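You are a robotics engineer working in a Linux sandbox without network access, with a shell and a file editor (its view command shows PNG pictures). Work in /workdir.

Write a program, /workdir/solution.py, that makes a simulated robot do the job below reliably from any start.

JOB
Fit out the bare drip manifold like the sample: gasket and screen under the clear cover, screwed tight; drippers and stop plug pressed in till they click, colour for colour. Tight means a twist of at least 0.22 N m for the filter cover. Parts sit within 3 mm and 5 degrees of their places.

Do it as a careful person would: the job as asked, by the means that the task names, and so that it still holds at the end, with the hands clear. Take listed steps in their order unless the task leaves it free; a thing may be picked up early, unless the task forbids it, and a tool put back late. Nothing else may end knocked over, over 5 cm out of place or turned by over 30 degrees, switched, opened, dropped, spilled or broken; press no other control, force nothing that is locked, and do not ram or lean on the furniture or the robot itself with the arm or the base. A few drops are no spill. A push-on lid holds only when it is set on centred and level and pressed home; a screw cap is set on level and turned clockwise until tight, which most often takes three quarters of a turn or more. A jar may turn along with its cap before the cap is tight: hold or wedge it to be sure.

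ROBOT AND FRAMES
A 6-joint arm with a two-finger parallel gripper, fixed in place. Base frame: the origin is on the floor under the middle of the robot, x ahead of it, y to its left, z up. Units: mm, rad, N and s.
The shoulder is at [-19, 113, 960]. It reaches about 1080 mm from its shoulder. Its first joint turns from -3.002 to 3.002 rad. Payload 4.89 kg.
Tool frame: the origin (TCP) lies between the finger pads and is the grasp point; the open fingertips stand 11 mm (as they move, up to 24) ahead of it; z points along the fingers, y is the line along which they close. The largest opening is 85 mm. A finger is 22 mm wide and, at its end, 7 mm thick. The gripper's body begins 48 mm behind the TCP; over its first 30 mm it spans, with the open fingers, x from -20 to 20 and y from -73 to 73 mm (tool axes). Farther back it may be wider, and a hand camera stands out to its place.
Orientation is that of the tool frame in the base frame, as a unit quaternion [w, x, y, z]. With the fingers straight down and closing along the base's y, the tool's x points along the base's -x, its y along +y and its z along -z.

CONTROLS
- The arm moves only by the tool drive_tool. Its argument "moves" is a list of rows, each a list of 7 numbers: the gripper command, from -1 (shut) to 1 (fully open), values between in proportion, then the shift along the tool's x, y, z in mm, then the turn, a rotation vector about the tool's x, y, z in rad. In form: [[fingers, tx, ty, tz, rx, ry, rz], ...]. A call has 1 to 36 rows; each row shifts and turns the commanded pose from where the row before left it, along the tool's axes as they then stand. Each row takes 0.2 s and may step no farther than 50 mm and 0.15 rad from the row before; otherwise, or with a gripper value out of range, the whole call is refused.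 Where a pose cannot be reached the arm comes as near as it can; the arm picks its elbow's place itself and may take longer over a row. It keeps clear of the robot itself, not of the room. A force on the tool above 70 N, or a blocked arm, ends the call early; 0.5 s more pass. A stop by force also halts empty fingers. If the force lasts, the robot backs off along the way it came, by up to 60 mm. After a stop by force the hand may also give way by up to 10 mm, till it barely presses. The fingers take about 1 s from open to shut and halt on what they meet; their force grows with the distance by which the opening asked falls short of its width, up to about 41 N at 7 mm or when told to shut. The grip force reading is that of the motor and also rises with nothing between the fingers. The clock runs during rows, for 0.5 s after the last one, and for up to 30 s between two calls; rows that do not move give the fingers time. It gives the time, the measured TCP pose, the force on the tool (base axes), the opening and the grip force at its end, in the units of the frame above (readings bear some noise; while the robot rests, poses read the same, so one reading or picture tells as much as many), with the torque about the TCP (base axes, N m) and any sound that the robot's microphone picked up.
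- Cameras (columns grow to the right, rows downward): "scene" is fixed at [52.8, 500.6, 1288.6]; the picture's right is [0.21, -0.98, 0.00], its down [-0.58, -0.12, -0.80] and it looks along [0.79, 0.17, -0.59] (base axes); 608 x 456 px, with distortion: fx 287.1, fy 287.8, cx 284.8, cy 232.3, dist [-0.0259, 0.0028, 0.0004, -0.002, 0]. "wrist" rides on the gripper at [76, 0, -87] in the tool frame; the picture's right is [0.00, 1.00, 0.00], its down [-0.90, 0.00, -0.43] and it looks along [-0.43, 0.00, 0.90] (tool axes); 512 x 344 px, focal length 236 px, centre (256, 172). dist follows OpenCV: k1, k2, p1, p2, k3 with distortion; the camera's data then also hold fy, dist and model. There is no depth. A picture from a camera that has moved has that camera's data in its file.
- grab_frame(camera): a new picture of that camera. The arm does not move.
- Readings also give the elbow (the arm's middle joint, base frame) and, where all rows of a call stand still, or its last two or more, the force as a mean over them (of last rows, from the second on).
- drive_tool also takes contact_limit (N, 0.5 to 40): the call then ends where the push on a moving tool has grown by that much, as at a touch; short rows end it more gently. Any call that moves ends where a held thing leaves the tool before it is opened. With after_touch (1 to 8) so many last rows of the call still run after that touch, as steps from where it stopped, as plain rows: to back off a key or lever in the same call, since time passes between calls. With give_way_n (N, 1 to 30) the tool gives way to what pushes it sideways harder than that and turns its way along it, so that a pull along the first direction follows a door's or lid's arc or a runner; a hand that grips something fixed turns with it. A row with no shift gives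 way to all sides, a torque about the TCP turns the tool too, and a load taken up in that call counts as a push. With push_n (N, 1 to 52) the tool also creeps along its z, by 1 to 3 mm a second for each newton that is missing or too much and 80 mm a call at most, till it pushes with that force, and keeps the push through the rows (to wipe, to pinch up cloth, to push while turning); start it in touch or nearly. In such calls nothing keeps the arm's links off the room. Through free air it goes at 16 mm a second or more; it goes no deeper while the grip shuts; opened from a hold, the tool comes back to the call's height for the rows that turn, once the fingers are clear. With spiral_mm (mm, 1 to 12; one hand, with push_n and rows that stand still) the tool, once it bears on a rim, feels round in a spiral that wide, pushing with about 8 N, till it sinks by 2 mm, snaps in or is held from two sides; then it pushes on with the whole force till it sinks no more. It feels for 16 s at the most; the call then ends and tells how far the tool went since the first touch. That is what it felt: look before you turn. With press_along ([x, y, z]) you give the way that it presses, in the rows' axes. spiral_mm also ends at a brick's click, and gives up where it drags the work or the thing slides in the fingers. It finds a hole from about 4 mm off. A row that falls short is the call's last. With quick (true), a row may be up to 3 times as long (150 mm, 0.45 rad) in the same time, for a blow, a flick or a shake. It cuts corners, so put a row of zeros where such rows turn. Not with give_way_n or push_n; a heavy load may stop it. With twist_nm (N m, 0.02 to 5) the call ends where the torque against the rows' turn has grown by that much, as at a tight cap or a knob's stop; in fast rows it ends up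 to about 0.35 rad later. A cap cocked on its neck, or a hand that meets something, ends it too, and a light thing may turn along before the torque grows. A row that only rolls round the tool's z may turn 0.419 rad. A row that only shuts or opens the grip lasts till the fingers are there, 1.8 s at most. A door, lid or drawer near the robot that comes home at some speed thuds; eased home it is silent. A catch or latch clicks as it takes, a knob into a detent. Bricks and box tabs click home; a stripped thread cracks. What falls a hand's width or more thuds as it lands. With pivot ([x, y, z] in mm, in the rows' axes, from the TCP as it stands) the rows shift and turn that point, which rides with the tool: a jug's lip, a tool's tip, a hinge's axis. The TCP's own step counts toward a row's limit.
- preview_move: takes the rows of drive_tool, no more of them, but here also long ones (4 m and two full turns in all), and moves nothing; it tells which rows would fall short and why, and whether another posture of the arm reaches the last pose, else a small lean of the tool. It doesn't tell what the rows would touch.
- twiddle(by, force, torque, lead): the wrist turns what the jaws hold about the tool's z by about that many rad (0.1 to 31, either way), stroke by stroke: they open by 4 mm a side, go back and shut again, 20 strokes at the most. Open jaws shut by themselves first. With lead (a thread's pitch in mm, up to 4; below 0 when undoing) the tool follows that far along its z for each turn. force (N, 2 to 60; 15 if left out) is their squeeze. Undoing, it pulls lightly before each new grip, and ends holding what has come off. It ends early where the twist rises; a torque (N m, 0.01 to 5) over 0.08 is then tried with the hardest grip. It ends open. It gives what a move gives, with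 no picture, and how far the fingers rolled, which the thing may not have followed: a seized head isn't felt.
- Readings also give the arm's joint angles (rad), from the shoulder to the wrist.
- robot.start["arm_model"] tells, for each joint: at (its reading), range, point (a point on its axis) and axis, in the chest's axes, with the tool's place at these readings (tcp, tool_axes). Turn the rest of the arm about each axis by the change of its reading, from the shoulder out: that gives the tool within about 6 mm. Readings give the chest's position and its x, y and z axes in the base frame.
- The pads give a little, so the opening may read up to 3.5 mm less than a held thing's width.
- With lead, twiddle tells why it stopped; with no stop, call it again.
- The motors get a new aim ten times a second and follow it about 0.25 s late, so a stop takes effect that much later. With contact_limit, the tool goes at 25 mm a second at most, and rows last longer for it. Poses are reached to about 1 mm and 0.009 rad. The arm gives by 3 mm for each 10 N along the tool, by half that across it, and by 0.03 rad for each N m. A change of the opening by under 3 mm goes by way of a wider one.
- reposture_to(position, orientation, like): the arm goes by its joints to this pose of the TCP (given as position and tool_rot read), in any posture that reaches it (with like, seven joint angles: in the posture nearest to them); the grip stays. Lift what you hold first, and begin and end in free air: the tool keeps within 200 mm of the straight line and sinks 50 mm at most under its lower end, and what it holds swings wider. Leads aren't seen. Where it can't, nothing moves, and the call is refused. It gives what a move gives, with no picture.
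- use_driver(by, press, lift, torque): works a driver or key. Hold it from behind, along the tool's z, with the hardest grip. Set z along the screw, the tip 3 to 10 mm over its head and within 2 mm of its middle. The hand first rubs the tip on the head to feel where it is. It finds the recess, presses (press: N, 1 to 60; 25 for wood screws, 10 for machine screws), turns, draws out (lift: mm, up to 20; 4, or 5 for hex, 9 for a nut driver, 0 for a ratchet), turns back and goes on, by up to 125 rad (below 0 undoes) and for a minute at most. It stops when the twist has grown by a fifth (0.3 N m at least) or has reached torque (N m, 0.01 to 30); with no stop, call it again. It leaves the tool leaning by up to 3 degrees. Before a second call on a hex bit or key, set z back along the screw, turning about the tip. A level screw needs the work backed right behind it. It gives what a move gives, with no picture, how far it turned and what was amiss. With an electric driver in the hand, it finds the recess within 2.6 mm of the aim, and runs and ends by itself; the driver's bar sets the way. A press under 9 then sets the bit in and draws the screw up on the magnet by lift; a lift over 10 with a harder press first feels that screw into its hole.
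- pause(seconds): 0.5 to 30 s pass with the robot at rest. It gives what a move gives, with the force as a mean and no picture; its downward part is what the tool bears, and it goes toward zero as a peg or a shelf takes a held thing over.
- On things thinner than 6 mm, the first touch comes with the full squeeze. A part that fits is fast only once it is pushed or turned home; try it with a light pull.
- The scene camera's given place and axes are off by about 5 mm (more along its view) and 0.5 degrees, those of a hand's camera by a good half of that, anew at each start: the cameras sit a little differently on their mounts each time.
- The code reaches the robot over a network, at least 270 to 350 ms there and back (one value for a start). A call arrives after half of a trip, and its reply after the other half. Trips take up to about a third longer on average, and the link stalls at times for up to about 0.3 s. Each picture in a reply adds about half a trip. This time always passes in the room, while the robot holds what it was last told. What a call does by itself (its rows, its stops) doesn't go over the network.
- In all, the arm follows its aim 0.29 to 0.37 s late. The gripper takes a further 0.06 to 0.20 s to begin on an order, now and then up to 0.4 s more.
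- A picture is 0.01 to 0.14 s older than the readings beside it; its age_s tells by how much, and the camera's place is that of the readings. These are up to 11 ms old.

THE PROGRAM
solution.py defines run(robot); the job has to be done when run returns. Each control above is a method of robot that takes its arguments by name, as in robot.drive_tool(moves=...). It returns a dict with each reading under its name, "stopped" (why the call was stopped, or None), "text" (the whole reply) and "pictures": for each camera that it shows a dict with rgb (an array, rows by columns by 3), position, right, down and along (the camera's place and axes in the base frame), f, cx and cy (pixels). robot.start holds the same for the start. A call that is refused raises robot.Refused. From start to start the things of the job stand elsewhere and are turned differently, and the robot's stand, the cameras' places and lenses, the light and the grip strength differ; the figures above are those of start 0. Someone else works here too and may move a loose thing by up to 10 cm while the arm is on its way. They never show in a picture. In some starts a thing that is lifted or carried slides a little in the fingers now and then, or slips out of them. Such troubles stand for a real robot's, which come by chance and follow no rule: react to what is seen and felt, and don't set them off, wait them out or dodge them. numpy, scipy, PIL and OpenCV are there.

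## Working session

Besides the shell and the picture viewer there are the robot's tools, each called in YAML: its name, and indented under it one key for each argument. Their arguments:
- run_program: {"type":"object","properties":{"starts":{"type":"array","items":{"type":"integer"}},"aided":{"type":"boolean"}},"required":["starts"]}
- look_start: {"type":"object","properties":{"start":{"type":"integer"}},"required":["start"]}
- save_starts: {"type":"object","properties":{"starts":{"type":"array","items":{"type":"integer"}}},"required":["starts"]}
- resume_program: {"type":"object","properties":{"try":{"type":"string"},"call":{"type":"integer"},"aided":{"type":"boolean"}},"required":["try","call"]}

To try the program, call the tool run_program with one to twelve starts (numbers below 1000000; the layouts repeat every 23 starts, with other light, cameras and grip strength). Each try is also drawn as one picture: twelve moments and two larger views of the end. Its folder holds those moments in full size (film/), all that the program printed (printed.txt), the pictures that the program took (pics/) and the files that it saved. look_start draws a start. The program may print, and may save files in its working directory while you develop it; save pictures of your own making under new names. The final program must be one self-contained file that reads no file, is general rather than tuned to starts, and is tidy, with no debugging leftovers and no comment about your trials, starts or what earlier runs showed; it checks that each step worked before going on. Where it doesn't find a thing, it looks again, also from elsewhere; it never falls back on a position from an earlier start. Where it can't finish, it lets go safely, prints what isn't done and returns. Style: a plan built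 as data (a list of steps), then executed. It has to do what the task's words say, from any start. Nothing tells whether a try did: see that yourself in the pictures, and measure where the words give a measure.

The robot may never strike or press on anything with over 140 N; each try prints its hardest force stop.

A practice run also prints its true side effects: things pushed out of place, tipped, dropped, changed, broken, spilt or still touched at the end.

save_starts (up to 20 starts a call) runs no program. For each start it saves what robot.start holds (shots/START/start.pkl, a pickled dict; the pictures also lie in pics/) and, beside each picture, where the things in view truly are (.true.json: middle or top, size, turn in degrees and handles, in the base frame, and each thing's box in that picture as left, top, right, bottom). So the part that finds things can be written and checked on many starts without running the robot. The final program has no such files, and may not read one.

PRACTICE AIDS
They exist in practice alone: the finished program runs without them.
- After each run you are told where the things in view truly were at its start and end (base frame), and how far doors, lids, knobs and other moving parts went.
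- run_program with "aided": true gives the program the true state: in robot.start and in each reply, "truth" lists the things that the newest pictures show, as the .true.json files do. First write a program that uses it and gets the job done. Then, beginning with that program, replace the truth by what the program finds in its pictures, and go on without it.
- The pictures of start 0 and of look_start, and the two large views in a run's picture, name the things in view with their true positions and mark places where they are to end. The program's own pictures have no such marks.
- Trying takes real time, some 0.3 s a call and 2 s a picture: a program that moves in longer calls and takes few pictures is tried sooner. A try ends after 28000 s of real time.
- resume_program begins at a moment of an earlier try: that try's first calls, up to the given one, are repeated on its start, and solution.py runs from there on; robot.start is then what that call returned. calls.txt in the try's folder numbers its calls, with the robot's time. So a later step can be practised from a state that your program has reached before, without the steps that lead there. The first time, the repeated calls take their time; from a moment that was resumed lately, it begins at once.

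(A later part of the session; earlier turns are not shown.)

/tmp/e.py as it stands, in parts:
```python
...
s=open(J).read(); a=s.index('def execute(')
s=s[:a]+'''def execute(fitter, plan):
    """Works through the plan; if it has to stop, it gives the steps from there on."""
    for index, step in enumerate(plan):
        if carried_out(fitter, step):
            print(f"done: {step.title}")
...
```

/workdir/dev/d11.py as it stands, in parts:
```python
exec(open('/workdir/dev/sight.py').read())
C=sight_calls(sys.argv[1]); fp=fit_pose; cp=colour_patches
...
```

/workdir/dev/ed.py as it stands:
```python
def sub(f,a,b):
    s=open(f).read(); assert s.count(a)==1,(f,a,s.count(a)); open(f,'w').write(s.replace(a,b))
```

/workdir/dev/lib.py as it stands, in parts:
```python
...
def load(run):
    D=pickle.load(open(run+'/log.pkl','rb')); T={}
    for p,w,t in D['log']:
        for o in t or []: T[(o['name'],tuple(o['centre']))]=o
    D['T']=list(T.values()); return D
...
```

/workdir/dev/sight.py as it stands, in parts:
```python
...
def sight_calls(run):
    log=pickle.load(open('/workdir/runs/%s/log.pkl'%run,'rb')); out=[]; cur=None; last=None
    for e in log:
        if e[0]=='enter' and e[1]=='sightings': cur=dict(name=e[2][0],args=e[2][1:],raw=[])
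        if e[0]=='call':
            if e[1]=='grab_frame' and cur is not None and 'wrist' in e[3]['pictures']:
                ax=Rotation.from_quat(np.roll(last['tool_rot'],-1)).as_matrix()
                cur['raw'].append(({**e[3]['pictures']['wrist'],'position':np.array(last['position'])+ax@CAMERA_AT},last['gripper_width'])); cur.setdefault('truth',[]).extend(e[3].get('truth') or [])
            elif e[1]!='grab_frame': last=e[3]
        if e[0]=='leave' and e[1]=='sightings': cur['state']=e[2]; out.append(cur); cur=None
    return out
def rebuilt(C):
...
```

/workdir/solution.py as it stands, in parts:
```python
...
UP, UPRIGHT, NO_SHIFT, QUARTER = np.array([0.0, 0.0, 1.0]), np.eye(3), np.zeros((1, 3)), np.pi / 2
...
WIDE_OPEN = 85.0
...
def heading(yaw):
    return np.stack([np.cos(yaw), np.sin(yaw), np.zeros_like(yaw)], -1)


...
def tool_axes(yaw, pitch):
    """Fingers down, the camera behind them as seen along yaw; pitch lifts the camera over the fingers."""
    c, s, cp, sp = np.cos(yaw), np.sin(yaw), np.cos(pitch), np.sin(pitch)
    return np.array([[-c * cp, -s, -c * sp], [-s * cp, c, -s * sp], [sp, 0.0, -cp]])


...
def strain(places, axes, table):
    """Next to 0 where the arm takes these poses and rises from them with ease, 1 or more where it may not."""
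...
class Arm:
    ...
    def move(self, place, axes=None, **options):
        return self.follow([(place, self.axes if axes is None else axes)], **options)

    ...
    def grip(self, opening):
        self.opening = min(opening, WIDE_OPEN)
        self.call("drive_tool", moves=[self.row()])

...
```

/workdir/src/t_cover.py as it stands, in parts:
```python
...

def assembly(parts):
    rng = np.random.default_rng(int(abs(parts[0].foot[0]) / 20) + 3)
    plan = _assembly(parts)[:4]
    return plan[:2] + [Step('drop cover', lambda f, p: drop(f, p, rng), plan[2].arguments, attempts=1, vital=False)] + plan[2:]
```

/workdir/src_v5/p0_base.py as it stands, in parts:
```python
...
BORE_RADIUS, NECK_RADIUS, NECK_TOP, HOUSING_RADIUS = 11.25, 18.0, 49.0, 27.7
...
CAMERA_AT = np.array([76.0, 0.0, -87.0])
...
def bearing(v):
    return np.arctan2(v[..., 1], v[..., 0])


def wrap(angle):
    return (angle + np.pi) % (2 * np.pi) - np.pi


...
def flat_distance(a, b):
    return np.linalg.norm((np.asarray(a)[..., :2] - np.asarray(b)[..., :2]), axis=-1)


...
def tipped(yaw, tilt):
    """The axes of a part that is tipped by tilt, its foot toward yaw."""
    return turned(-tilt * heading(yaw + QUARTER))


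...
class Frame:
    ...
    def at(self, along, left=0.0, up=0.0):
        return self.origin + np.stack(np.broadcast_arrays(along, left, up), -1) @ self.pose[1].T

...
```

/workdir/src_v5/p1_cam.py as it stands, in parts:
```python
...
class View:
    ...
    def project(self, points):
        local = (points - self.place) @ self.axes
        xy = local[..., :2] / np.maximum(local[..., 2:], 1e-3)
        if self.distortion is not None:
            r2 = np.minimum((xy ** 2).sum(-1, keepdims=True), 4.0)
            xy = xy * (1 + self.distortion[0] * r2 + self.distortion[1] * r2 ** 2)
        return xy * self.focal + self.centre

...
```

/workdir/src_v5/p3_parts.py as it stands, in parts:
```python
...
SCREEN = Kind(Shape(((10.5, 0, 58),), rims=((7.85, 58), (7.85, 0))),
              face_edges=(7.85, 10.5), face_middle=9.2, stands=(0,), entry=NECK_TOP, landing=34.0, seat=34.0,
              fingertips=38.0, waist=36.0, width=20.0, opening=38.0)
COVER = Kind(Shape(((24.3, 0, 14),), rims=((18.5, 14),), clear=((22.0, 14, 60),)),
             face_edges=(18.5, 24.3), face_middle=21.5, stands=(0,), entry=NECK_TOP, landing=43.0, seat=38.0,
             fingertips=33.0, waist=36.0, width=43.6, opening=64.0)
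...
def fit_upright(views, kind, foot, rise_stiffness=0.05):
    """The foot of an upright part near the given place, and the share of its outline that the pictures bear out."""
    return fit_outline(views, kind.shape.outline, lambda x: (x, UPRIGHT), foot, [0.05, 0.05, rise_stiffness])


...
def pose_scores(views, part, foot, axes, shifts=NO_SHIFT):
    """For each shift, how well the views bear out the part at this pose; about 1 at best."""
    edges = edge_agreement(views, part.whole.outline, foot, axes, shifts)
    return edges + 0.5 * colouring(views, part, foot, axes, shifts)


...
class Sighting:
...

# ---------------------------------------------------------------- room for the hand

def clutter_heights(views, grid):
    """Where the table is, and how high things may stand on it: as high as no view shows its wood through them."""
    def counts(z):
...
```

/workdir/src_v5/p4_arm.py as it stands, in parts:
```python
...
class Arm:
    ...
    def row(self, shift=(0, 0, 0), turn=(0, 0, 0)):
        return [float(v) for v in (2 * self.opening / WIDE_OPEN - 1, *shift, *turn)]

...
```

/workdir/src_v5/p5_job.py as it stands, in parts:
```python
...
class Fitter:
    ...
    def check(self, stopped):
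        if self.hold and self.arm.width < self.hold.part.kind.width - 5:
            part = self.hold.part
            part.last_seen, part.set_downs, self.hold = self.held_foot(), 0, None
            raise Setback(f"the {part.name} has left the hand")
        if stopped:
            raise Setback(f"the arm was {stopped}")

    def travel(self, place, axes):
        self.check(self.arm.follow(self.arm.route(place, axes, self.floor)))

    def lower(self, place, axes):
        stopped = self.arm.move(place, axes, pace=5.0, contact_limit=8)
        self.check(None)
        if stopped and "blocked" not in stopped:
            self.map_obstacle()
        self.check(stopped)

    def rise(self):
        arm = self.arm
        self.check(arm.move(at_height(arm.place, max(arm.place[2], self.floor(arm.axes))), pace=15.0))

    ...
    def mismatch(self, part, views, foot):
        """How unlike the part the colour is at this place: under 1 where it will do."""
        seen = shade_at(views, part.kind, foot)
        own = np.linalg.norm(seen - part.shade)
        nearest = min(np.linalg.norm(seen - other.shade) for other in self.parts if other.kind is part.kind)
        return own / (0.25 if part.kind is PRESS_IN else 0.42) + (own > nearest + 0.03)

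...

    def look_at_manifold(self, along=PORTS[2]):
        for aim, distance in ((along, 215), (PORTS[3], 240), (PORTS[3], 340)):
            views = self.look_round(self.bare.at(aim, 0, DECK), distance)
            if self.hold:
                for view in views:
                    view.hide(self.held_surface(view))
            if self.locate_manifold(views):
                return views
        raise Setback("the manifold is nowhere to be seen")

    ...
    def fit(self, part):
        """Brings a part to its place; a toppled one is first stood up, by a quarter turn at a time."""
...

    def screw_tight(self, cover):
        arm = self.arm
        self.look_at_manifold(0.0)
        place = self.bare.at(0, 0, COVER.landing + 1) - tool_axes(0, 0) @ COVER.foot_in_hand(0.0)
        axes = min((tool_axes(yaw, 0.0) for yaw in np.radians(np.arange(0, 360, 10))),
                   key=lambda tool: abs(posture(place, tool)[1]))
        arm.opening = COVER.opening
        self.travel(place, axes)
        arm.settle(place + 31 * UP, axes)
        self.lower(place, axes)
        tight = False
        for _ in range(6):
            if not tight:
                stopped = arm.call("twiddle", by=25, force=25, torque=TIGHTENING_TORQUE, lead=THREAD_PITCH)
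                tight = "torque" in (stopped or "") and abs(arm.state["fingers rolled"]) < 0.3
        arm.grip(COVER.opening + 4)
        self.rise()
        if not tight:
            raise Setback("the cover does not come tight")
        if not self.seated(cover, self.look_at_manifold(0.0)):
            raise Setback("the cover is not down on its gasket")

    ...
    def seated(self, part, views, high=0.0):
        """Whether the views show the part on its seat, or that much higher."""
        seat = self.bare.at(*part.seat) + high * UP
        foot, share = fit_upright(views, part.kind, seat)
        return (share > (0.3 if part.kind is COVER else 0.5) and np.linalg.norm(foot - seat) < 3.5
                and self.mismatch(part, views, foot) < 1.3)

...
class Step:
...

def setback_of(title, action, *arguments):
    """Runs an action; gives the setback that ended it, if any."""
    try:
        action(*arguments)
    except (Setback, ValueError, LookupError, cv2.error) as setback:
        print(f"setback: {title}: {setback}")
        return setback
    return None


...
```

run_program:
  starts: [38,45,34,40,43,47]
  aided: true

```text
start 38: the program ran to its end; ended at 1175 s after 371 calls; force stops 0; side effects: none; picture: runs/041_start38/film.png
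truly, at the start (base frame, mm): bare drip manifold middle [275.0, 821.0, 764.0], turned 44.0 degrees; gasket middle [174.0, 648.0, 754.0], turned -42.0 degrees; filter screen middle [100.0, 660.0, 769.0], turned -138.0 degrees; filter cover middle [82.0, 723.0, 770.0], turned 57.0 degrees; dripper middle [337.0, 766.0, 762.0], turned -45.0 degrees; dripper middle [414.0, 842.0, 762.0], turned -45.0 degrees; stop plug middle [489.0, 897.0, 752.0], turned -37.0 degrees; dripper middle [302.0, 672.0, 758.0], turned 56.0 degrees; dripper middle [251.0, 637.0, 758.0], turned -49.0 degrees; dripper middle [363.0, 791.0, 762.0], turned -45.0 degrees; dripper middle [286.0, 715.0, 762.0], turned -45.0 degrees; gasket rest middle [174.0, 648.0, 746.0], turned 48.0 degrees; mouldy soil block middle [49.0, 856.0, 761.0], turned -25.0 degrees
truly, at the end (base frame, mm): bare drip manifold middle [275.0, 821.0, 764.0], turned 44.0 degrees; gasket middle [213.0, 756.0, 776.0], turned -35.0 degrees; filter screen middle [237.0, 774.0, 795.0], turned 94.0 degrees; filter cover middle [266.0, 796.0, 797.0], turned 137.0 degrees; dripper middle [337.0, 766.0, 762.0], turned -45.0 degrees; dripper middle [414.0, 842.0, 762.0], turned -45.0 degrees; stop plug middle [489.0, 897.0, 752.0], turned -37.0 degrees; dripper middle [302.0, 672.0, 758.0], turned 56.0 degrees; dripper middle [251.0, 637.0, 758.0], turned -49.0 degrees; dripper middle [363.0, 791.0, 762.0], turned -45.0 degrees; dripper middle [286.0, 715.0, 762.0], turned -45.0 degrees; mouldy soil block middle [49.0, 856.0, 761.0], turned -25.0 degrees; plastic plant pot middle [-85.0, 919.0, 785.0], turned -45.0 degrees; sample drip manifold middle [202.0, 902.0, 789.0], turned 45.0 degrees; gasket rest middle [173.0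, 648.0, 746.0], turned 48.0 degrees; vermiculite cup middle [21.0, 1011.0, 783.0], turned -45.0 degrees
DROP cover seat (array([66., -8., 57.]), 92)
setback: fit the cover: the cover is nowhere to be seen
setback: fit the cover: the cover is nowhere to be seen
not done: fit the cover
not done: screw the cover tight
not fitted: the cover
not fitted: the dripper of port 7
not fitted: the dripper of port 6
not fitted: the dripper of port 5
not fitted: the dripper of port 4
not fitted: the dripper of port 2
not fitted: the dripper of port 1
not fitted: the stop plug
t 1175.0 pics 110 cpu 411

start 45: the program ran to its end; ended at 660 s after 247 calls; force stops 0; side effects: none; picture: runs/041_start45/film.png
truly, at the start (base frame, mm): bare drip manifold middle [691.0, -280.0, 764.0], turned -90.0 degrees; gasket middle [621.0, -92.0, 754.0], turned -179.0 degrees; filter screen middle [902.0, -80.0, 769.0], turned -64.0 degrees; filter cover middle [789.0, -106.0, 770.0], turned -144.0 degrees; dripper middle [602.0, -165.0, 762.0], turned -176.0 degrees; dripper middle [688.0, -123.0, 758.0], turned -67.0 degrees; gasket rest middle [621.0, -92.0, 746.0], turned -89.0 degrees
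truly, at the end (base frame, mm): bare drip manifold middle [691.0, -280.0, 764.0], turned -90.0 degrees; gasket middle [687.0, -190.0, 776.0], turned -178.0 degrees; filter screen middle [688.0, -190.0, 803.0], turned -172.0 degrees; filter cover middle [687.0, -190.0, 808.0], turned 158.0 degrees; dripper middle [610.0, -273.0, 762.0], turned -176.0 degrees; dripper middle [602.0, -165.0, 762.0], turned -176.0 degrees; dripper middle [688.0, -123.0, 758.0], turned -67.0 degrees; gasket rest middle [620.0, -92.0, 746.0], turned -89.0 degrees; dripper holder middle [610.0, -273.0, 747.0], turned -86.0 degrees; sample drip manifold middle [795.0, -280.0, 789.0], turned -90.0 degrees; mouldy soil block middle [870.0, -140.0, 761.0], turned -160.0 degrees; vermiculite cup middle [1000.0, -230.0, 783.0], turned 180.0 degrees; plastic plant pot middle [1010.0, -90.0, 785.0], turned 180.0 degrees; seed dish middle [1020.0, -390.0, 753.0], turned 180.0 degrees
DROP cover seat (array([-123.,   22.,   24.]), 93)
not fitted: the dripper of port 7
not fitted: the dripper of port 6
not fitted: the dripper of port 5
not fitted: the dripper of port 4
not fitted: the dripper of port 2
not fitted: the dripper of port 1
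not fitted: the stop plug
the manifold is fitted out
t 660.2 pics 57 cpu 105

start 34: the program ran to its end; ended at 368 s after 189 calls; force stops 0; side effects: none; picture: runs/041_start34/film.png
truly, at the start (base frame, mm): bare drip manifold middle [158.0, 837.0, 764.0], turned 45.0 degrees; gasket middle [39.0, 621.0, 754.0], turned -46.0 degrees; filter screen middle [139.0, 649.0, 769.0], turned -60.0 degrees; filter cover middle [-94.0, 743.0, 770.0], turned -45.0 degrees; dripper middle [229.0, 741.0, 758.0], turned -49.0 degrees; dripper middle [316.0, 858.0, 758.0], turned 136.0 degrees; stop plug middle [246.0, 817.0, 756.0], turned -45.0 degrees; dripper middle [119.0, 689.0, 762.0], turned -45.0 degrees; dripper middle [75.0, 671.0, 758.0], turned -51.0 degrees; dripper middle [221.0, 791.0, 762.0], turned -45.0 degrees; dripper middle [145.0, 715.0, 762.0], turned -45.0 degrees; gasket rest middle [39.0, 621.0, 746.0], turned 44.0 degrees; dripper holder middle [196.0, 766.0, 747.0], turned 45.0 degrees; sample drip manifold middle [60.0, 902.0, 789.0], turned 45.0 degrees; mouldy soil block middle [-92.0, 856.0, 761.0], turned -25.0 degrees
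truly, at the end (base frame, mm): bare drip manifold middle [158.0, 837.0, 764.0], turned 45.0 degrees; gasket middle [98.0, 770.0, 776.0], turned -49.0 degrees; filter screen middle [94.0, 777.0, 806.0], turned -80.0 degrees; filter cover middle [89.0, 786.0, 814.0], turned -60.0 degrees; dripper middle [229.0, 741.0, 758.0], turned -49.0 degrees; dripper middle [316.0, 858.0, 758.0], turned 136.0 degrees; stop plug middle [246.0, 817.0, 756.0], turned -45.0 degrees; dripper middle [119.0, 689.0, 762.0], turned -45.0 degrees; dripper middle [75.0, 671.0, 758.0], turned -51.0 degrees; dripper middle [221.0, 791.0, 762.0], turned -45.0 degrees; dripper middle [145.0, 715.0, 762.0], turned -45.0 degrees; dripper holder middle [196.0, 766.0, 747.0], turned 45.0 degrees; sample drip manifold middle [60.0, 902.0, 789.0], turned 45.0 degrees; gasket rest middle [39.0, 621.0, 746.0], turned 44.0 degrees; mouldy soil block middle [-92.0, 856.0, 761.0], turned -25.0 degrees; vermiculite cup middle [-121.0, 1011.0, 783.0], turned -45.0 degrees
DROP cover seat (array([ 4., 17., 74.]), 23)
setback: screw the cover tight: the arm was stopped in row 5: the force on the tool changed by as much as was asked; the commanded pose now lies on the row's line, as far along as the tool got
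setback: screw the cover tight: the arm was stopped in row 5: the force on the tool changed by as much as was asked; the commanded pose now lies on the row's line, as far along as the tool got
setback: screw the cover tight: the arm was stopped in row 5: the force on the tool changed by as much as was asked; the commanded pose now lies on the row's line, as far along as the tool got
not done: screw the cover tight
not fitted: the dripper of port 7
not fitted: the dripper of port 6
not fitted: the dripper of port 5
not fitted: the dripper of port 4
not fitted: the dripper of port 2
not fitted: the dripper of port 1
not fitted: the stop plug
t 367.8 pics 43 cpu 41

start 40: the program ran to its end; ended at 935 s after 309 calls; force stops 0; side effects: none; picture: runs/041_start40/film.png
truly, at the start (base frame, mm): bare drip manifold middle [386.0, -585.0, 764.0], turned -86.0 degrees; gasket middle [303.0, -379.0, 754.0], turned -174.0 degrees; filter screen middle [389.0, -428.0, 769.0], turned -121.0 degrees; filter cover middle [561.0, -346.0, 770.0], turned -154.0 degrees; dripper middle [303.0, -580.0, 762.0], turned 180.0 degrees; dripper middle [283.0, -763.0, 758.0], turned 42.0 degrees; stop plug middle [328.0, -823.0, 752.0], turned 16.0 degrees; dripper middle [303.0, -472.0, 762.0], turned 180.0 degrees; dripper middle [261.0, -518.0, 758.0], turned 88.0 degrees; dripper middle [303.0, -616.0, 762.0], turned 180.0 degrees; dripper middle [303.0, -508.0, 762.0], turned 180.0 degrees; mouldy soil block middle [570.0, -440.0, 761.0], turned -160.0 degrees; sample drip manifold middle [495.0, -580.0, 789.0], turned -90.0 degrees; gasket rest middle [303.0, -379.0, 746.0], turned -84.0 degrees; plastic plant pot middle [710.0, -390.0, 785.0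], turned 180.0 degrees; dripper holder middle [303.0, -580.0, 747.0], turned -90.0 degrees
truly, at the end (base frame, mm): bare drip manifold middle [386.0, -585.0, 764.0], turned -86.0 degrees; gasket middle [377.0, -496.0, 776.0], turned -174.0 degrees; filter screen middle [372.0, -436.0, 754.0], turned 38.0 degrees; filter cover middle [351.0, -417.0, 765.0], turned -123.0 degrees; dripper middle [303.0, -580.0, 762.0], turned -180.0 degrees; dripper middle [283.0, -763.0, 758.0], turned 42.0 degrees; stop plug middle [328.0, -823.0, 752.0], turned 16.0 degrees; dripper middle [303.0, -472.0, 762.0], turned -180.0 degrees; dripper middle [261.0, -518.0, 758.0], turned 88.0 degrees; dripper middle [303.0, -616.0, 762.0], turned -180.0 degrees; dripper middle [303.0, -508.0, 762.0], turned -180.0 degrees; mouldy soil block middle [570.0, -440.0, 761.0], turned -160.0 degrees; plastic plant pot middle [710.0, -390.0, 785.0], turned 180.0 degrees; sample drip manifold middle [495.0, -580.0, 789.0], turned -90.0 degrees; gasket rest middle [301.0, -371.0, 746.0], turned -81.0 degrees; vermiculite cup middle [700.0, -530.0, 783.0], turned 180.0 degrees
DROP cover seat (array([-80., -21.,  25.]), 88)
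setback: fit the cover: the cover is nowhere to be seen
setback: fit the cover: the cover is nowhere to be seen
not done: fit the cover
not done: screw the cover tight
not fitted: the cover
not fitted: the dripper of port 7
not fitted: the dripper of port 6
not fitted: the dripper of port 5
not fitted: the dripper of port 4
not fitted: the dripper of port 2
not fitted: the dripper of port 1
not fitted: the stop plug
t 934.6 pics 89 cpu 344

start 43: the program ran to its end; ended at 892 s after 321 calls; force stops 0; side effects: none; picture: runs/041_start43/film.png
truly, at the start (base frame, mm): bare drip manifold middle [310.0, 722.0, 764.0], turned 45.0 degrees; gasket middle [223.0, 530.0, 754.0], turned -41.0 degrees; filter screen middle [52.0, 701.0, 769.0], turned 42.0 degrees; filter cover middle [136.0, 597.0, 770.0], turned 96.0 degrees; dripper middle [348.0, 655.0, 762.0], turned -46.0 degrees; dripper middle [472.0, 805.0, 758.0], turned -134.0 degrees; stop plug middle [501.0, 845.0, 752.0], turned 131.0 degrees; dripper middle [516.0, 799.0, 758.0], turned -53.0 degrees; dripper middle [322.0, 630.0, 762.0], turned -46.0 degrees; dripper middle [374.0, 680.0, 762.0], turned -46.0 degrees; dripper middle [297.0, 604.0, 762.0], turned -46.0 degrees; plastic plant pot middle [-49.0, 813.0, 785.0], turned -45.0 degrees
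truly, at the end (base frame, mm): bare drip manifold middle [310.0, 722.0, 764.0], turned 45.0 degrees; gasket middle [249.0, 657.0, 776.0], turned -41.0 degrees; filter screen middle [227.0, 610.0, 770.0], turned -68.0 degrees; filter cover middle [213.0, 602.0, 769.0], turned -162.0 degrees; dripper middle [348.0, 655.0, 762.0], turned -46.0 degrees; dripper middle [472.0, 805.0, 758.0], turned -134.0 degrees; stop plug middle [501.0, 845.0, 752.0], turned 131.0 degrees; dripper middle [516.0, 799.0, 758.0], turned -53.0 degrees; dripper middle [322.0, 630.0, 762.0], turned -46.0 degrees; dripper middle [297.0, 604.0, 762.0], turned -46.0 degrees; dripper holder middle [348.0, 655.0, 747.0], turned 44.0 degrees; sample drip manifold middle [237.0, 795.0, 789.0], turned 45.0 degrees; gasket rest middle [223.0, 530.0, 746.0], turned 49.0 degrees; mouldy soil block middle [85.0, 750.0, 761.0], turned -25.0 degrees; vermiculite cup middle [57.0, 905.0, 783.0], turned -45.0 degrees; plastic plant pot middle [-49.0, 813.0, 785.0], turned -45.0 degrees
DROP cover seat (array([-28.,  -9.,  71.]), 38)
setback: fit the cover: the cover is nowhere to be seen
setback: screw the cover tight: the cover does not come tight
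setback: screw the cover tight: the cover does not come tight
setback: screw the cover tight: the cover does not come tight
not done: screw the cover tight
not fitted: the dripper of port 7
not fitted: the dripper of port 6
not fitted: the dripper of port 5
not fitted: the dripper of port 4
not fitted: the dripper of port 2
not fitted: the dripper of port 1
not fitted: the stop plug
t 891.6 pics 83 cpu 237

start 47: the program ran to its end; ended at 465 s after 216 calls; force stops 0; side effects: none; picture: runs/041_start47/film.png
truly, at the start (base frame, mm): bare drip manifold middle [292.0, 770.0, 764.0], turned 48.0 degrees; gasket middle [182.0, 568.0, 754.0], turned -47.0 degrees; filter screen middle [114.0, 615.0, 769.0], turned 12.0 degrees; filter cover middle [63.0, 660.0, 770.0], turned -101.0 degrees; dripper middle [337.0, 695.0, 762.0], turned -45.0 degrees; dripper middle [452.0, 910.0, 758.0], turned 147.0 degrees; stop plug middle [388.0, 746.0, 756.0], turned -45.0 degrees; dripper middle [357.0, 656.0, 758.0], turned -85.0 degrees; dripper middle [312.0, 670.0, 762.0], turned -45.0 degrees; dripper middle [362.0, 721.0, 762.0], turned -45.0 degrees; dripper middle [254.0, 557.0, 758.0], turned -73.0 degrees; gasket rest middle [182.0, 568.0, 746.0], turned 43.0 degrees; dripper holder middle [337.0, 695.0, 747.0], turned 45.0 degrees
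truly, at the end (base frame, mm): bare drip manifold middle [292.0, 770.0, 764.0], turned 48.0 degrees; gasket middle [233.0, 702.0, 776.0], turned -23.0 degrees; filter screen middle [256.0, 669.0, 783.0], turned 162.0 degrees; filter cover middle [276.0, 644.0, 775.0], turned 39.0 degrees; dripper middle [337.0, 695.0, 762.0], turned -45.0 degrees; dripper middle [452.0, 910.0, 758.0], turned 147.0 degrees; stop plug middle [388.0, 746.0, 756.0], turned -45.0 degrees; dripper middle [357.0, 656.0, 758.0], turned -85.0 degrees; dripper middle [311.0, 670.0, 762.0], turned -45.0 degrees; dripper middle [362.0, 721.0, 762.0], turned -45.0 degrees; dripper middle [254.0, 557.0, 758.0], turned -73.0 degrees; dripper holder middle [337.0, 695.0, 747.0], turned 45.0 degrees; sample drip manifold middle [201.0, 831.0, 789.0], turned 45.0 degrees; gasket rest middle [182.0, 568.0, 746.0], turned 43.0 degrees; mouldy soil block middle [49.0, 785.0, 761.0], turned -25.0 degrees; vermiculite cup middle [21.0, 940.0, 783.0], turned -45.0 degrees
DROP cover seat (array([20.,  1., 73.]), 25)
setback: screw the cover tight: the cover does not come tight
setback: screw the cover tight: the cover does not come tight
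setback: screw the cover tight: the cover does not come tight
not done: screw the cover tight
not fitted: the dripper of port 7
not fitted: the dripper of port 6
not fitted: the dripper of port 5
not fitted: the dripper of port 4
not fitted: the dripper of port 2
not fitted: the dripper of port 1
not fitted: the stop plug
t 464.9 pics 46 cpu 41
```

```bash
cd /workdir; cp src_v5/solution_final.txt solution.py; echo FALSE/absent; for r in 041_start34 041_start38 041_start40 041_start43 041_start45 041_start47; do echo $r; grep "seated cover" runs/$r/trace.txt | cut -c17-80; done; echo TRUE; grep -h -B0 "seated cover" runs/029_*/trace.txt runs/02[5-8]_*/trace.txt | cut -c17-80 | awk '{print}' | sort -t' ' -k1 | head -50; ls -la runs/041_*/log.pkl
```

```text
FALSE/absent
041_start34
 [-0.05 -0.64 -6.31] share 0.45 mis 0.83
 [ 0.56  0.6  -3.47] share 0.36 mis 0.91
 [ 0.3   1.26 -0.23] share 0.34 mis 0.87
041_start38
 [-0.29  0.27 -5.84] share 0.56 mis 1.80
 [-0.02  0.39 -8.82] share 0.59 mis 1.77
 [-0.23 -0.26 -0.55] share 0.41 mis 1.63
 [-0.46  0.36 -6.69] share 0.58 mis 1.81
 [-0.87 -0.09 -2.21] share 0.41 mis 1.63
 [-0.44  0.4  -1.93] share 0.41 mis 1.54
041_start40
 [-0.23  0.18 -6.96] share 0.64 mis 2.05
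 [ 0.26  0.59 -8.  ] share 0.47 mis 2.00
 [-0.19  0.99 -0.74] share 0.38 mis 1.76
 [ 0.05  0.23 -7.09] share 0.64 mis 2.07
 [ 0.06  0.34 -3.34] share 0.36 mis 1.99
 [ 0.09  0.9  -1.53] share 0.35 mis 1.90
041_start43
 [ 0.2   0.44 -7.31] share 0.59 mis 1.62
 [-0.04  0.39 -0.85] share 0.38 mis 1.39
 [ 0.05  0.83 -0.53] share 0.42 mis 1.35
 [ 0.29  0.15 -6.88] share 0.54 mis 1.64
 [1.15 0.65 1.12] share 0.42 mis 0.93
041_start45
 [ 0.03  0.37 -7.3 ] share 0.51 mis 1.86
 [  0.05   0.41 -11.12] share 0.51 mis 1.86
 [ 0.54  1.37 -5.66] share 0.31 mis 1.42
 [0.54 0.03 0.96] share 0.49 mis 0.18
041_start47
 [-0.38  0.18 -6.32] share 0.51 mis 1.00
 [-0.31 -0.65  2.08] share 0.42 mis 0.94
TRUE



















 [ -0.32  -0.4  -10.13] share 0.46 mis 1.81
 [ -0.37   0.33 -10.18] share 0.48 mis 1.87
 [ 0.05 -0.12  1.58] share 0.50 mis 0.10
 [ 0.24 -0.09 -0.59] share 0.67 mis 0.13
 [ 0.34  0.41 -0.06] share 0.53 mis 0.18
 [ 0.57 -0.06  0.42] share 0.63 mis 0.28
 [-0.01  0.01  2.29] share 0.60 mis 0.39
 [-0.04  0.15  1.33] share 0.55 mis 0.47
 [-0.07 -0.37 -0.85] share 0.71 mis 0.50
 [-0.08 -0.1  -6.69] share 0.57 mis 1.92
 [-0.13  0.21  0.36] share 0.72 mis 0.02
 [-0.24 -0.42 -6.44] share 0.46 mis 1.81
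 [-0.29 -0.01  1.09] share 0.46 mis 0.18
 [-0.4   0.25 -9.45] share 0.54 mis 1.89
 [-1.07 -1.2  -4.31] share 0.33 mis 1.60
 [0.08 0.04 1.33] share 0.65 mis 0.11
 [0.11 0.13 0.46] share 0.73 mis 0.24
 [0.11 0.19 0.64] share 0.63 mis 0.48
 [0.13 0.19 0.17] share 0.49 mis 0.20
 [0.13 0.26 0.11] share 0.56 mis 0.17
 [0.14 0.1  0.74] share 0.68 mis 0.39
 [0.2  0.04 1.24] share 0.65 mis 0.20
 [0.28 0.1  0.4 ] share 0.60 mis 0.24
 [0.35 0.09 1.26] share 0.72 mis 0.17
-rw-r--r-- 1 agent agent 23379954 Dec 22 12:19 runs/041_start34/log.pkl
-rw-r--r-- 1 agent agent 59477823 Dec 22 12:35 runs/041_start38/log.pkl
-rw-r--r-- 1 agent agent 48147273 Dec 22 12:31 runs/041_start40/log.pkl
-rw-r--r-- 1 agent agent 45027655 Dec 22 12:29 runs/041_start43/log.pkl
-rw-r--r-- 1 agent agent 30961091 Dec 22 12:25 runs/041_start45/log.pkl
-rw-r--r-- 1 agent agent 25082746 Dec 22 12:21 runs/041_start47/log.pkl
```

```bash
cd /workdir; cat > dev/mkcov.py <<'E'
"""collects the looks at the filter seat: views, state, truth"""
exec(open('/workdir/dev/sight.py').read())
out=pickle.load(open('/workdir/dev/cov.pkl','rb')) if os.path.exists('/workdir/dev/cov.pkl') else {}
for run in sorted(sum([glob.glob('/workdir/runs/'+p) for p in sys.argv[1:]],[])):
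    if not os.path.exists(run+'/log.pkl'): continue
    log=pickle.load(open(run+'/log.pkl','rb')); cur=None; k=0
    for e in log:
        if e[0]=='enter' and e[1]=='look_at_manifold' and e[2]==['0.0']: cur=dict(name='cover',raw=[],truth=[])
        if e[0]=='call':
            if e[1]=='grab_frame' and cur is not None:
                ax=Rotation.from_quat(np.roll(last['tool_rot'],-1)).as_matrix()
                cur['raw'].append(({**e[3]['pictures']['wrist'],'position':np.array(last['position'])+ax@CAMERA_AT},last['gripper_width'])); cur['truth']+=e[3].get('truth') or []
            elif e[1]!='grab_frame': last=e[3]
        if e[0]=='leave' and e[1]=='look_at_manifold' and cur is not None:
            cur['state']=e[2]; cur['raw']=cur['raw'][-3:]; k+=1
            if k>1: out['%s.%d'%(os.path.basename(run).replace('_start','/'),k)]=cur
            cur=None
pickle.dump(out,open('/workdir/dev/cov.pkl','wb')); print(len(out))
rows=[]
for key in [k for k in out if k in ('041/34.3','041/47.3','041/43.3','041/45.4','041/45.2')]:
    f,part,V=rebuilt(out[key]); row=[]
    for v in V:
        u,w=v.project(f.bare.at(0,0,65)).astype(int); im=np.pad(np.uint8(v.rgb),((75,75),(75,75),(0,0)))[w:w+150,u:u+150]; row.append(cv2.resize(im,None,fx=2,fy=2,interpolation=cv2.INTER_CUBIC))
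    r=np.ascontiguousarray(np.vstack(row)); cv2.putText(r,key,(5,20),0,.7,(255,255,255),2); rows.append(r)
cv2.imwrite('/workdir/v/cov.png',np.hstack(rows)[...,::-1])
E
python dev/mkcov.py '041_*'
```

```text
26
```

View /workdir/v/cov.png

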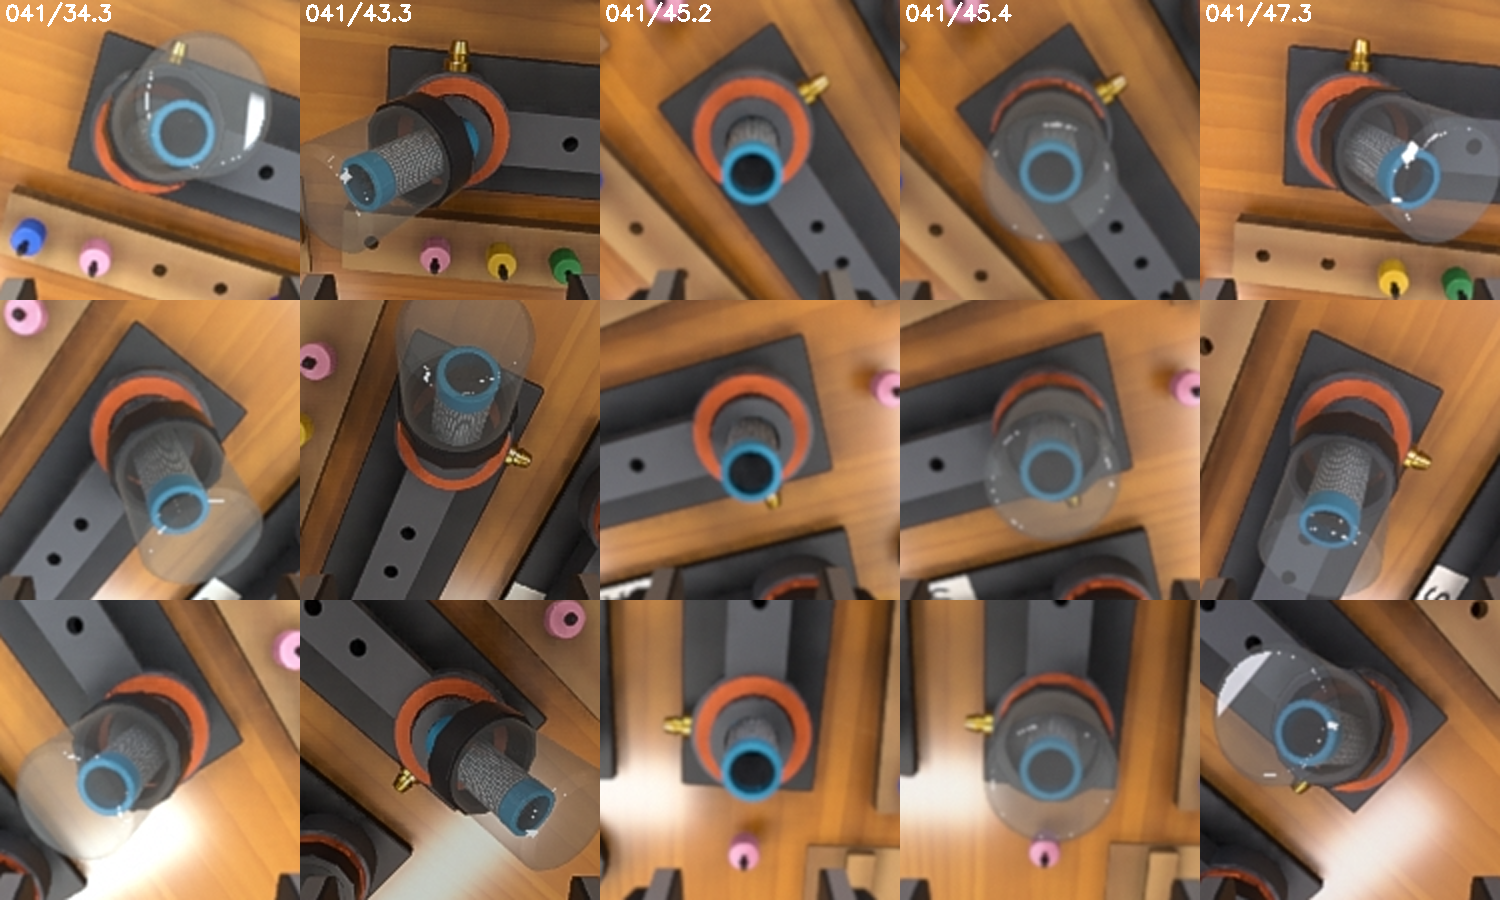

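```bash
cd /workdir; ls runs/0[23]*/log.pkl | wc -l; python dev/mkcov.py '029_*' '02[5-8]_*' 2>&1 | tail -3; cat > dev/tcov.py <<'E'
exec(open('/workdir/dev/sight.py').read())
D=pickle.load(open('/workdir/dev/cov.pkl','rb'))
for k,C in D.items():
    f,cover,V=rebuilt(C); screen=f.parts[1]
    T={t['name']:t for t in C['truth']}; ts=T.get('filter screen')
    if not cover.fitted and not (ts and ts['tilt']>6): continue
    seat=f.bare.at(*screen.seat); foot,share=fit_upright(V,SCREEN,seat)
    line='%s screen seated %s d%s share %.2f mis %.2f'%(k,f.seated(screen,V),foot-seat,share,f.mismatch(screen,V,foot))
    if ts:
        t=time.time(); seat=f.bare.at(0,0,NECK_TOP-8); shifts=np.array(list(product((-4,-2,0,2,4),repeat=3)))
        s,yaw,tilt=max((pose_scores(V,screen,seat,tipped(y,t),shifts).max(),y,t) for y,t in np.radians(list(product(range(0,360,10),range(5,45,5)))))
        line+=' | lean s%.2f top toward %.0f t%.0f (%.1fs) truth t%d toward %.0f off %.0f'%(s,np.degrees(wrap(yaw+np.pi)),np.degrees(tilt),time.time()-t,ts['tilt'],np.degrees(bearing(ts['centre']-seat)),flat_distance(ts['centre'],seat))
    print(line)
E
python dev/tcov.py
```

```text
51
74
041/34.3 screen seated False d[-0.1  0.6  1.3] share 0.38 mis 1.11 | lean s0.93 top toward 120 t15 (3.8s) truth t19 toward 127 off 8
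041/34.4 screen seated False d[-0.4  0.3  1. ] share 0.38 mis 1.33 | lean s0.94 top toward 120 t15 (4.5s) truth t19 toward 126 off 8
041/34.5 screen seated False d[0.1 0.2 1.2] share 0.34 mis 1.10 | lean s0.95 top toward 120 t15 (4.5s) truth t18 toward 125 off 8
041/34.6 screen seated False d[-0.1 -0.1  1.7] share 0.36 mis 0.98 | lean s0.98 top toward 110 t15 (4.4s) truth t17 toward 119 off 7
041/38.3 screen seated False d[ 0.1 -0.1 -1.8] share 0.38 mis 1.18 | lean s0.47 top toward 20 t15 (4.3s) truth t104 toward 36 off 30
041/38.4 screen seated False d[ 0.5 -0.1 -1.7] share 0.38 mis 1.16 | lean s0.46 top toward 20 t15 (3.9s) truth t104 toward 36 off 30
041/40.3 screen seated False d[ 0.5 -0.1  0.3] share 0.39 mis 2.00 | lean s0.34 top toward -120 t20 (4.3s) truth t81 toward 94 off 60
041/40.4 screen seated False d[-0.2 -0.2 -0.2] share 0.38 mis 2.01 | lean s0.35 top toward -120 t20 (4.0s) truth t81 toward 94 off 60
041/43.3 screen seated False d[-0.2 -0.3 -0.2] share 0.43 mis 1.49 | lean s0.83 top toward -120 t40 (4.3s) truth t40 toward -121 off 16
041/43.4 screen seated False d[-0.1 -0.2 -0.6] share 0.46 mis 1.83 | lean s0.82 top toward -120 t40 (4.7s) truth t40 toward -120 off 16
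041/43.5 screen seated False d[-0.6  0.1  0.8] share 0.46 mis 1.46 | lean s0.85 top toward -120 t40 (4.6s) truth t40 toward -121 off 15
041/43.6 screen seated False d[-0.3 -0.4  0.1] share 0.35 mis 1.65 | lean s0.36 top toward -100 t20 (4.3s) truth t117 toward -115 off 51
041/43.7 screen seated False d[-0.5 -0.2 -0.6] share 0.32 mis 2.03 | lean s0.36 top toward -110 t20 (4.1s) truth t117 toward -115 off 51
041/45.4 screen seated True d[ 0.1 -0.2 -0.5] share 0.86 mis 0.20 | lean s0.92 top toward 160 t5 (4.0s) truth t0 toward 84 off 0
041/45.5 screen seated True d[ 0.  -0.1 -0.2] share 0.86 mis 0.14 | lean s0.91 top toward -150 t5 (4.4s) truth t0 toward 83 off 0
041/47.3 screen seated False d[-0.1 -0.2  0.8] share 0.42 mis 1.20 | lean s0.86 top toward 50 t15 (4.5s) truth t23 toward 47 off 9
041/47.4 screen seated False d[-0.2 -0.5  1.4] share 0.42 mis 1.26 | lean s0.84 top toward 50 t15 (3.7s) truth t23 toward 48 off 9
041/47.5 screen seated False d[-0.7 -0.   0.4] share 0.29 mis 1.44 | lean s0.54 top toward -80 t10 (4.5s) truth t130 toward -55 off 39
041/47.6 screen seated False d[-0.7  0.6 -1.3] share 0.27 mis 1.69 | lean s0.53 top toward -80 t10 (4.5s) truth t130 toward -55 off 39
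028/63.3 screen seated True d[ 0.  -0.9  0.1] share 0.92 mis 0.22 | lean s1.02 top toward -90 t5 (4.3s) truth t0 toward -72 off 1
028/63.4 screen seated True d[ 0.2 -1.2 -0.4] share 0.91 mis 0.29 | lean s0.99 top toward -140 t5 (4.8s) truth t0 toward -115 off 1
028/66.3 screen seated True d[ 0.8 -0.4 -0.5] share 0.89 mis 0.27 | lean s1.00 top toward 50 t5 (4.2s) truth t0 toward -39 off 1
028/66.4 screen seated True d[ 0.7 -0.3  0.2] share 0.90 mis 0.22 | lean s1.01 top toward -60 t5 (4.3s) truth t0 toward -54 off 1
028/68.3 screen seated True d[ 0.2 -0.7  0.3] share 0.88 mis 0.20 | lean s1.02 top toward 140 t5 (4.4s) truth t0 toward -71 off 1
028/68.4 screen seated True d[ 0.2 -0.7  0.7] share 0.93 mis 0.20 | lean s0.99 top toward -110 t5 (4.2s) truth t0 toward -64 off 1
028/81.3 screen seated True d[ 0.9 -0.5 -1.3] share 0.89 mis 0.30 | lean s0.89 top toward -80 t5 (4.2s) truth t0 toward -14 off 1
028/81.4 screen seated True d[ 0.9 -0.6 -0.9] share 0.86 mis 0.36 | lean s0.87 top toward -80 t5 (3.9s) truth t0 toward -40 off 1
028/82.3 screen seated True d[-0.   0.1  0.3] share 0.86 mis 0.18 | lean s0.99 top toward -30 t5 (3.6s) truth t0 toward 70 off 1
028/82.4 screen seated True d[-0.   0.   0.1] share 0.88 mis 0.17 | lean s0.94 top toward -30 t5 (4.1s) truth t0 toward -58 off 1
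029/138.3 screen seated True d[ 0.3  0.1 -0.2] share 0.85 mis 0.18
029/138.4 screen seated True d[ 0.2  0.1 -0.3] share 0.92 mis 0.19
029/139.3 screen seated True d[-0.1  0.   0.8] share 0.87 mis 0.26
029/139.4 screen seated True d[-0.   0.1 -0.1] share 0.85 mis 0.25
029/140.3 screen seated True d[-0.2 -0.9  0.9] share 0.85 mis 0.20
029/140.4 screen seated True d[-0.2 -0.7  0.4] share 0.89 mis 0.23
029/141.3 screen seated True d[-0.1  0.3  0.2] share 0.92 mis 0.19
029/141.4 screen seated True d[-0.1  0.3 -0.1] share 0.88 mis 0.22
029/142.3 screen seated True d[-0.6 -0.4  0.6] share 0.93 mis 0.16
029/142.4 screen seated True d[-0.5 -0.3  1. ] share 0.90 mis 0.20
029/143.3 screen seated True d[-0.1 -0.1  0.3] share 0.87 mis 0.16
029/143.4 screen seated True d[-0.1 -0.2  0.5] share 0.90 mis 0.17
029/144.3 screen seated True d[-0.1  0.3 -1.1] share 0.84 mis 0.20
029/144.4 screen seated True d[-0.1  0.2 -0.6] share 0.86 mis 0.23
029/145.3 screen seated True d[-0.6 -0.4 -0.4] share 0.86 mis 0.19
029/145.4 screen seated True d[-0.6 -0.4 -0.6] share 0.91 mis 0.15
029/146.3 screen seated True d[ 0.7  1.2 -0.6] share 0.88 mis 0.18
029/146.4 screen seated True d[ 0.7  1.3 -1.1] share 0.92 mis 0.16
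029/147.3 screen seated True d[-0.2  0.7  0.2] share 0.81 mis 0.28
029/147.4 screen seated True d[-0.2  0.7  0.6] share 0.89 mis 0.25
029/148.3 screen seated True d[ 0.1  0.4 -0.3] share 0.86 mis 0.14
029/148.4 screen seated True d[ 0.1  0.5 -0.9] share 0.87 mis 0.14
```

```bash
cd /workdir; cat > /tmp/ed3.py <<'E'
exec(open('dev/ed.py').read())
sub('src/p3_parts.py','''

# ---------------------------------------------------------------- room for the hand
''','''

def leaning_pose(views, part, foot):
    """The pose that the views bear out best, of those in which the part leans with its foot near this place."""
    shifts = np.array(list(product(range(-4, 5, 2), repeat=3)))
    sightings = [Sighting(foot, yaw, tilt, pose_scores(views, part, foot, tipped(yaw, tilt), shifts).max())
                 for yaw, tilt in np.radians(list(product(range(0, 360, 10), range(5, 50, 5))))]
    return max(sightings, key=lambda sighting: sighting.score)


# ---------------------------------------------------------------- room for the hand
''')
sub('src/p5_job.py','''    def screw_tight(self, cover):''','''    def straighten(self, lean):
        """Stands up a screen that leans in its seat, and the cover if that is on it, by shutting the fingers slowly."""
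        arm, place = self.arm, self.bare.at(0, 0, NECK_TOP + 37)
        aside = place - (12 + 30 * np.tan(lean.tilt)) * heading(lean.yaw)
        axes = min((tool_axes(lean.yaw + across, 0.0) for across in (-QUARTER, QUARTER)),
                   key=lambda tool: strain(aside, tool, self.table))
        arm.opening = WIDE_OPEN
        self.travel(aside, axes)
        self.lower(aside, axes)
        self.check(arm.move(place, axes, pace=1.5, contact_limit=6))
        for opening in (74, 64, 56, 50, 34, 0, COVER.opening):
            arm.grip(opening)
        self.rise()

    def stands_in_seat(self, screen):
        """Whether the screen stands in its seat, if need be after it has been straightened."""
        for _ in range(4):
            views = self.look_at_manifold(0.0)
            if self.seated(screen, views):
                return True
            lean = leaning_pose(views, screen, self.bare.at(0, 0, NECK_TOP - 8))
            if lean.score < 0.7:
                break
            self.straighten(lean)
        return False

    def fit_cover(self, cover, screen):
        """Fits the cover; if that has left the hand before, it may have tipped the screen or knocked it out."""
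        if screen.fitted and cover.foot is None and not self.hold:
            screen.fitted = self.stands_in_seat(screen)
        if not screen.fitted:
            self.fit(screen)
        self.fit(cover)

    def screw_tight(self, cover):''')
s=open('src/p5_job.py').read()
a=s.index('def assembly(parts):'); b=s.index('def setback_of')
s=s[:a]+'''def assembly(parts):
    gasket, screen, cover, *pressed_in = parts
    fitting = partial(Step, attempts=10, remedy=Fitter.look_at_manifold)
    return [
        fitting("fit the gasket", Fitter.fit, (gasket,)),
        fitting("fit the screen", Fitter.fit, (screen,)),
        fitting("fit the cover", Fitter.fit_cover, (cover, screen)),
        Step("screw the cover tight", Fitter.screw_tight, (cover,)),
        *(fitting(f"fit the {part.name}", Fitter.fit, (part,), vital=False) for part in pressed_in),
        Step("inspect the ports", Fitter.inspect, attempts=6),
    ]


'''+s[b:]
open('src/p5_job.py','w').write(s)
sub('src/t_cover.py','plan[2].arguments,','plan[2].arguments[:1],')
open('src/t_cover.py','a').write('''

_straighten = Fitter.straighten


def straighten(self, lean):
    print('STRAIGHTEN t%.0f s%.2f' % (np.degrees(lean.tilt), lean.score))
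    _straighten(self, lean)


Fitter.straighten = straighten
''')
E
python /tmp/ed3.py; ./build.sh final; python dev/names.py solution.py; awk 'length>120' solution.py; cat src/p?_*.py src/t_cover.py src/t_log.py > solution.py; python -m py_compile solution.py
```

```text
1792 solution.py
undefined set()
unused ['_eye']
attrs set()
long []
```

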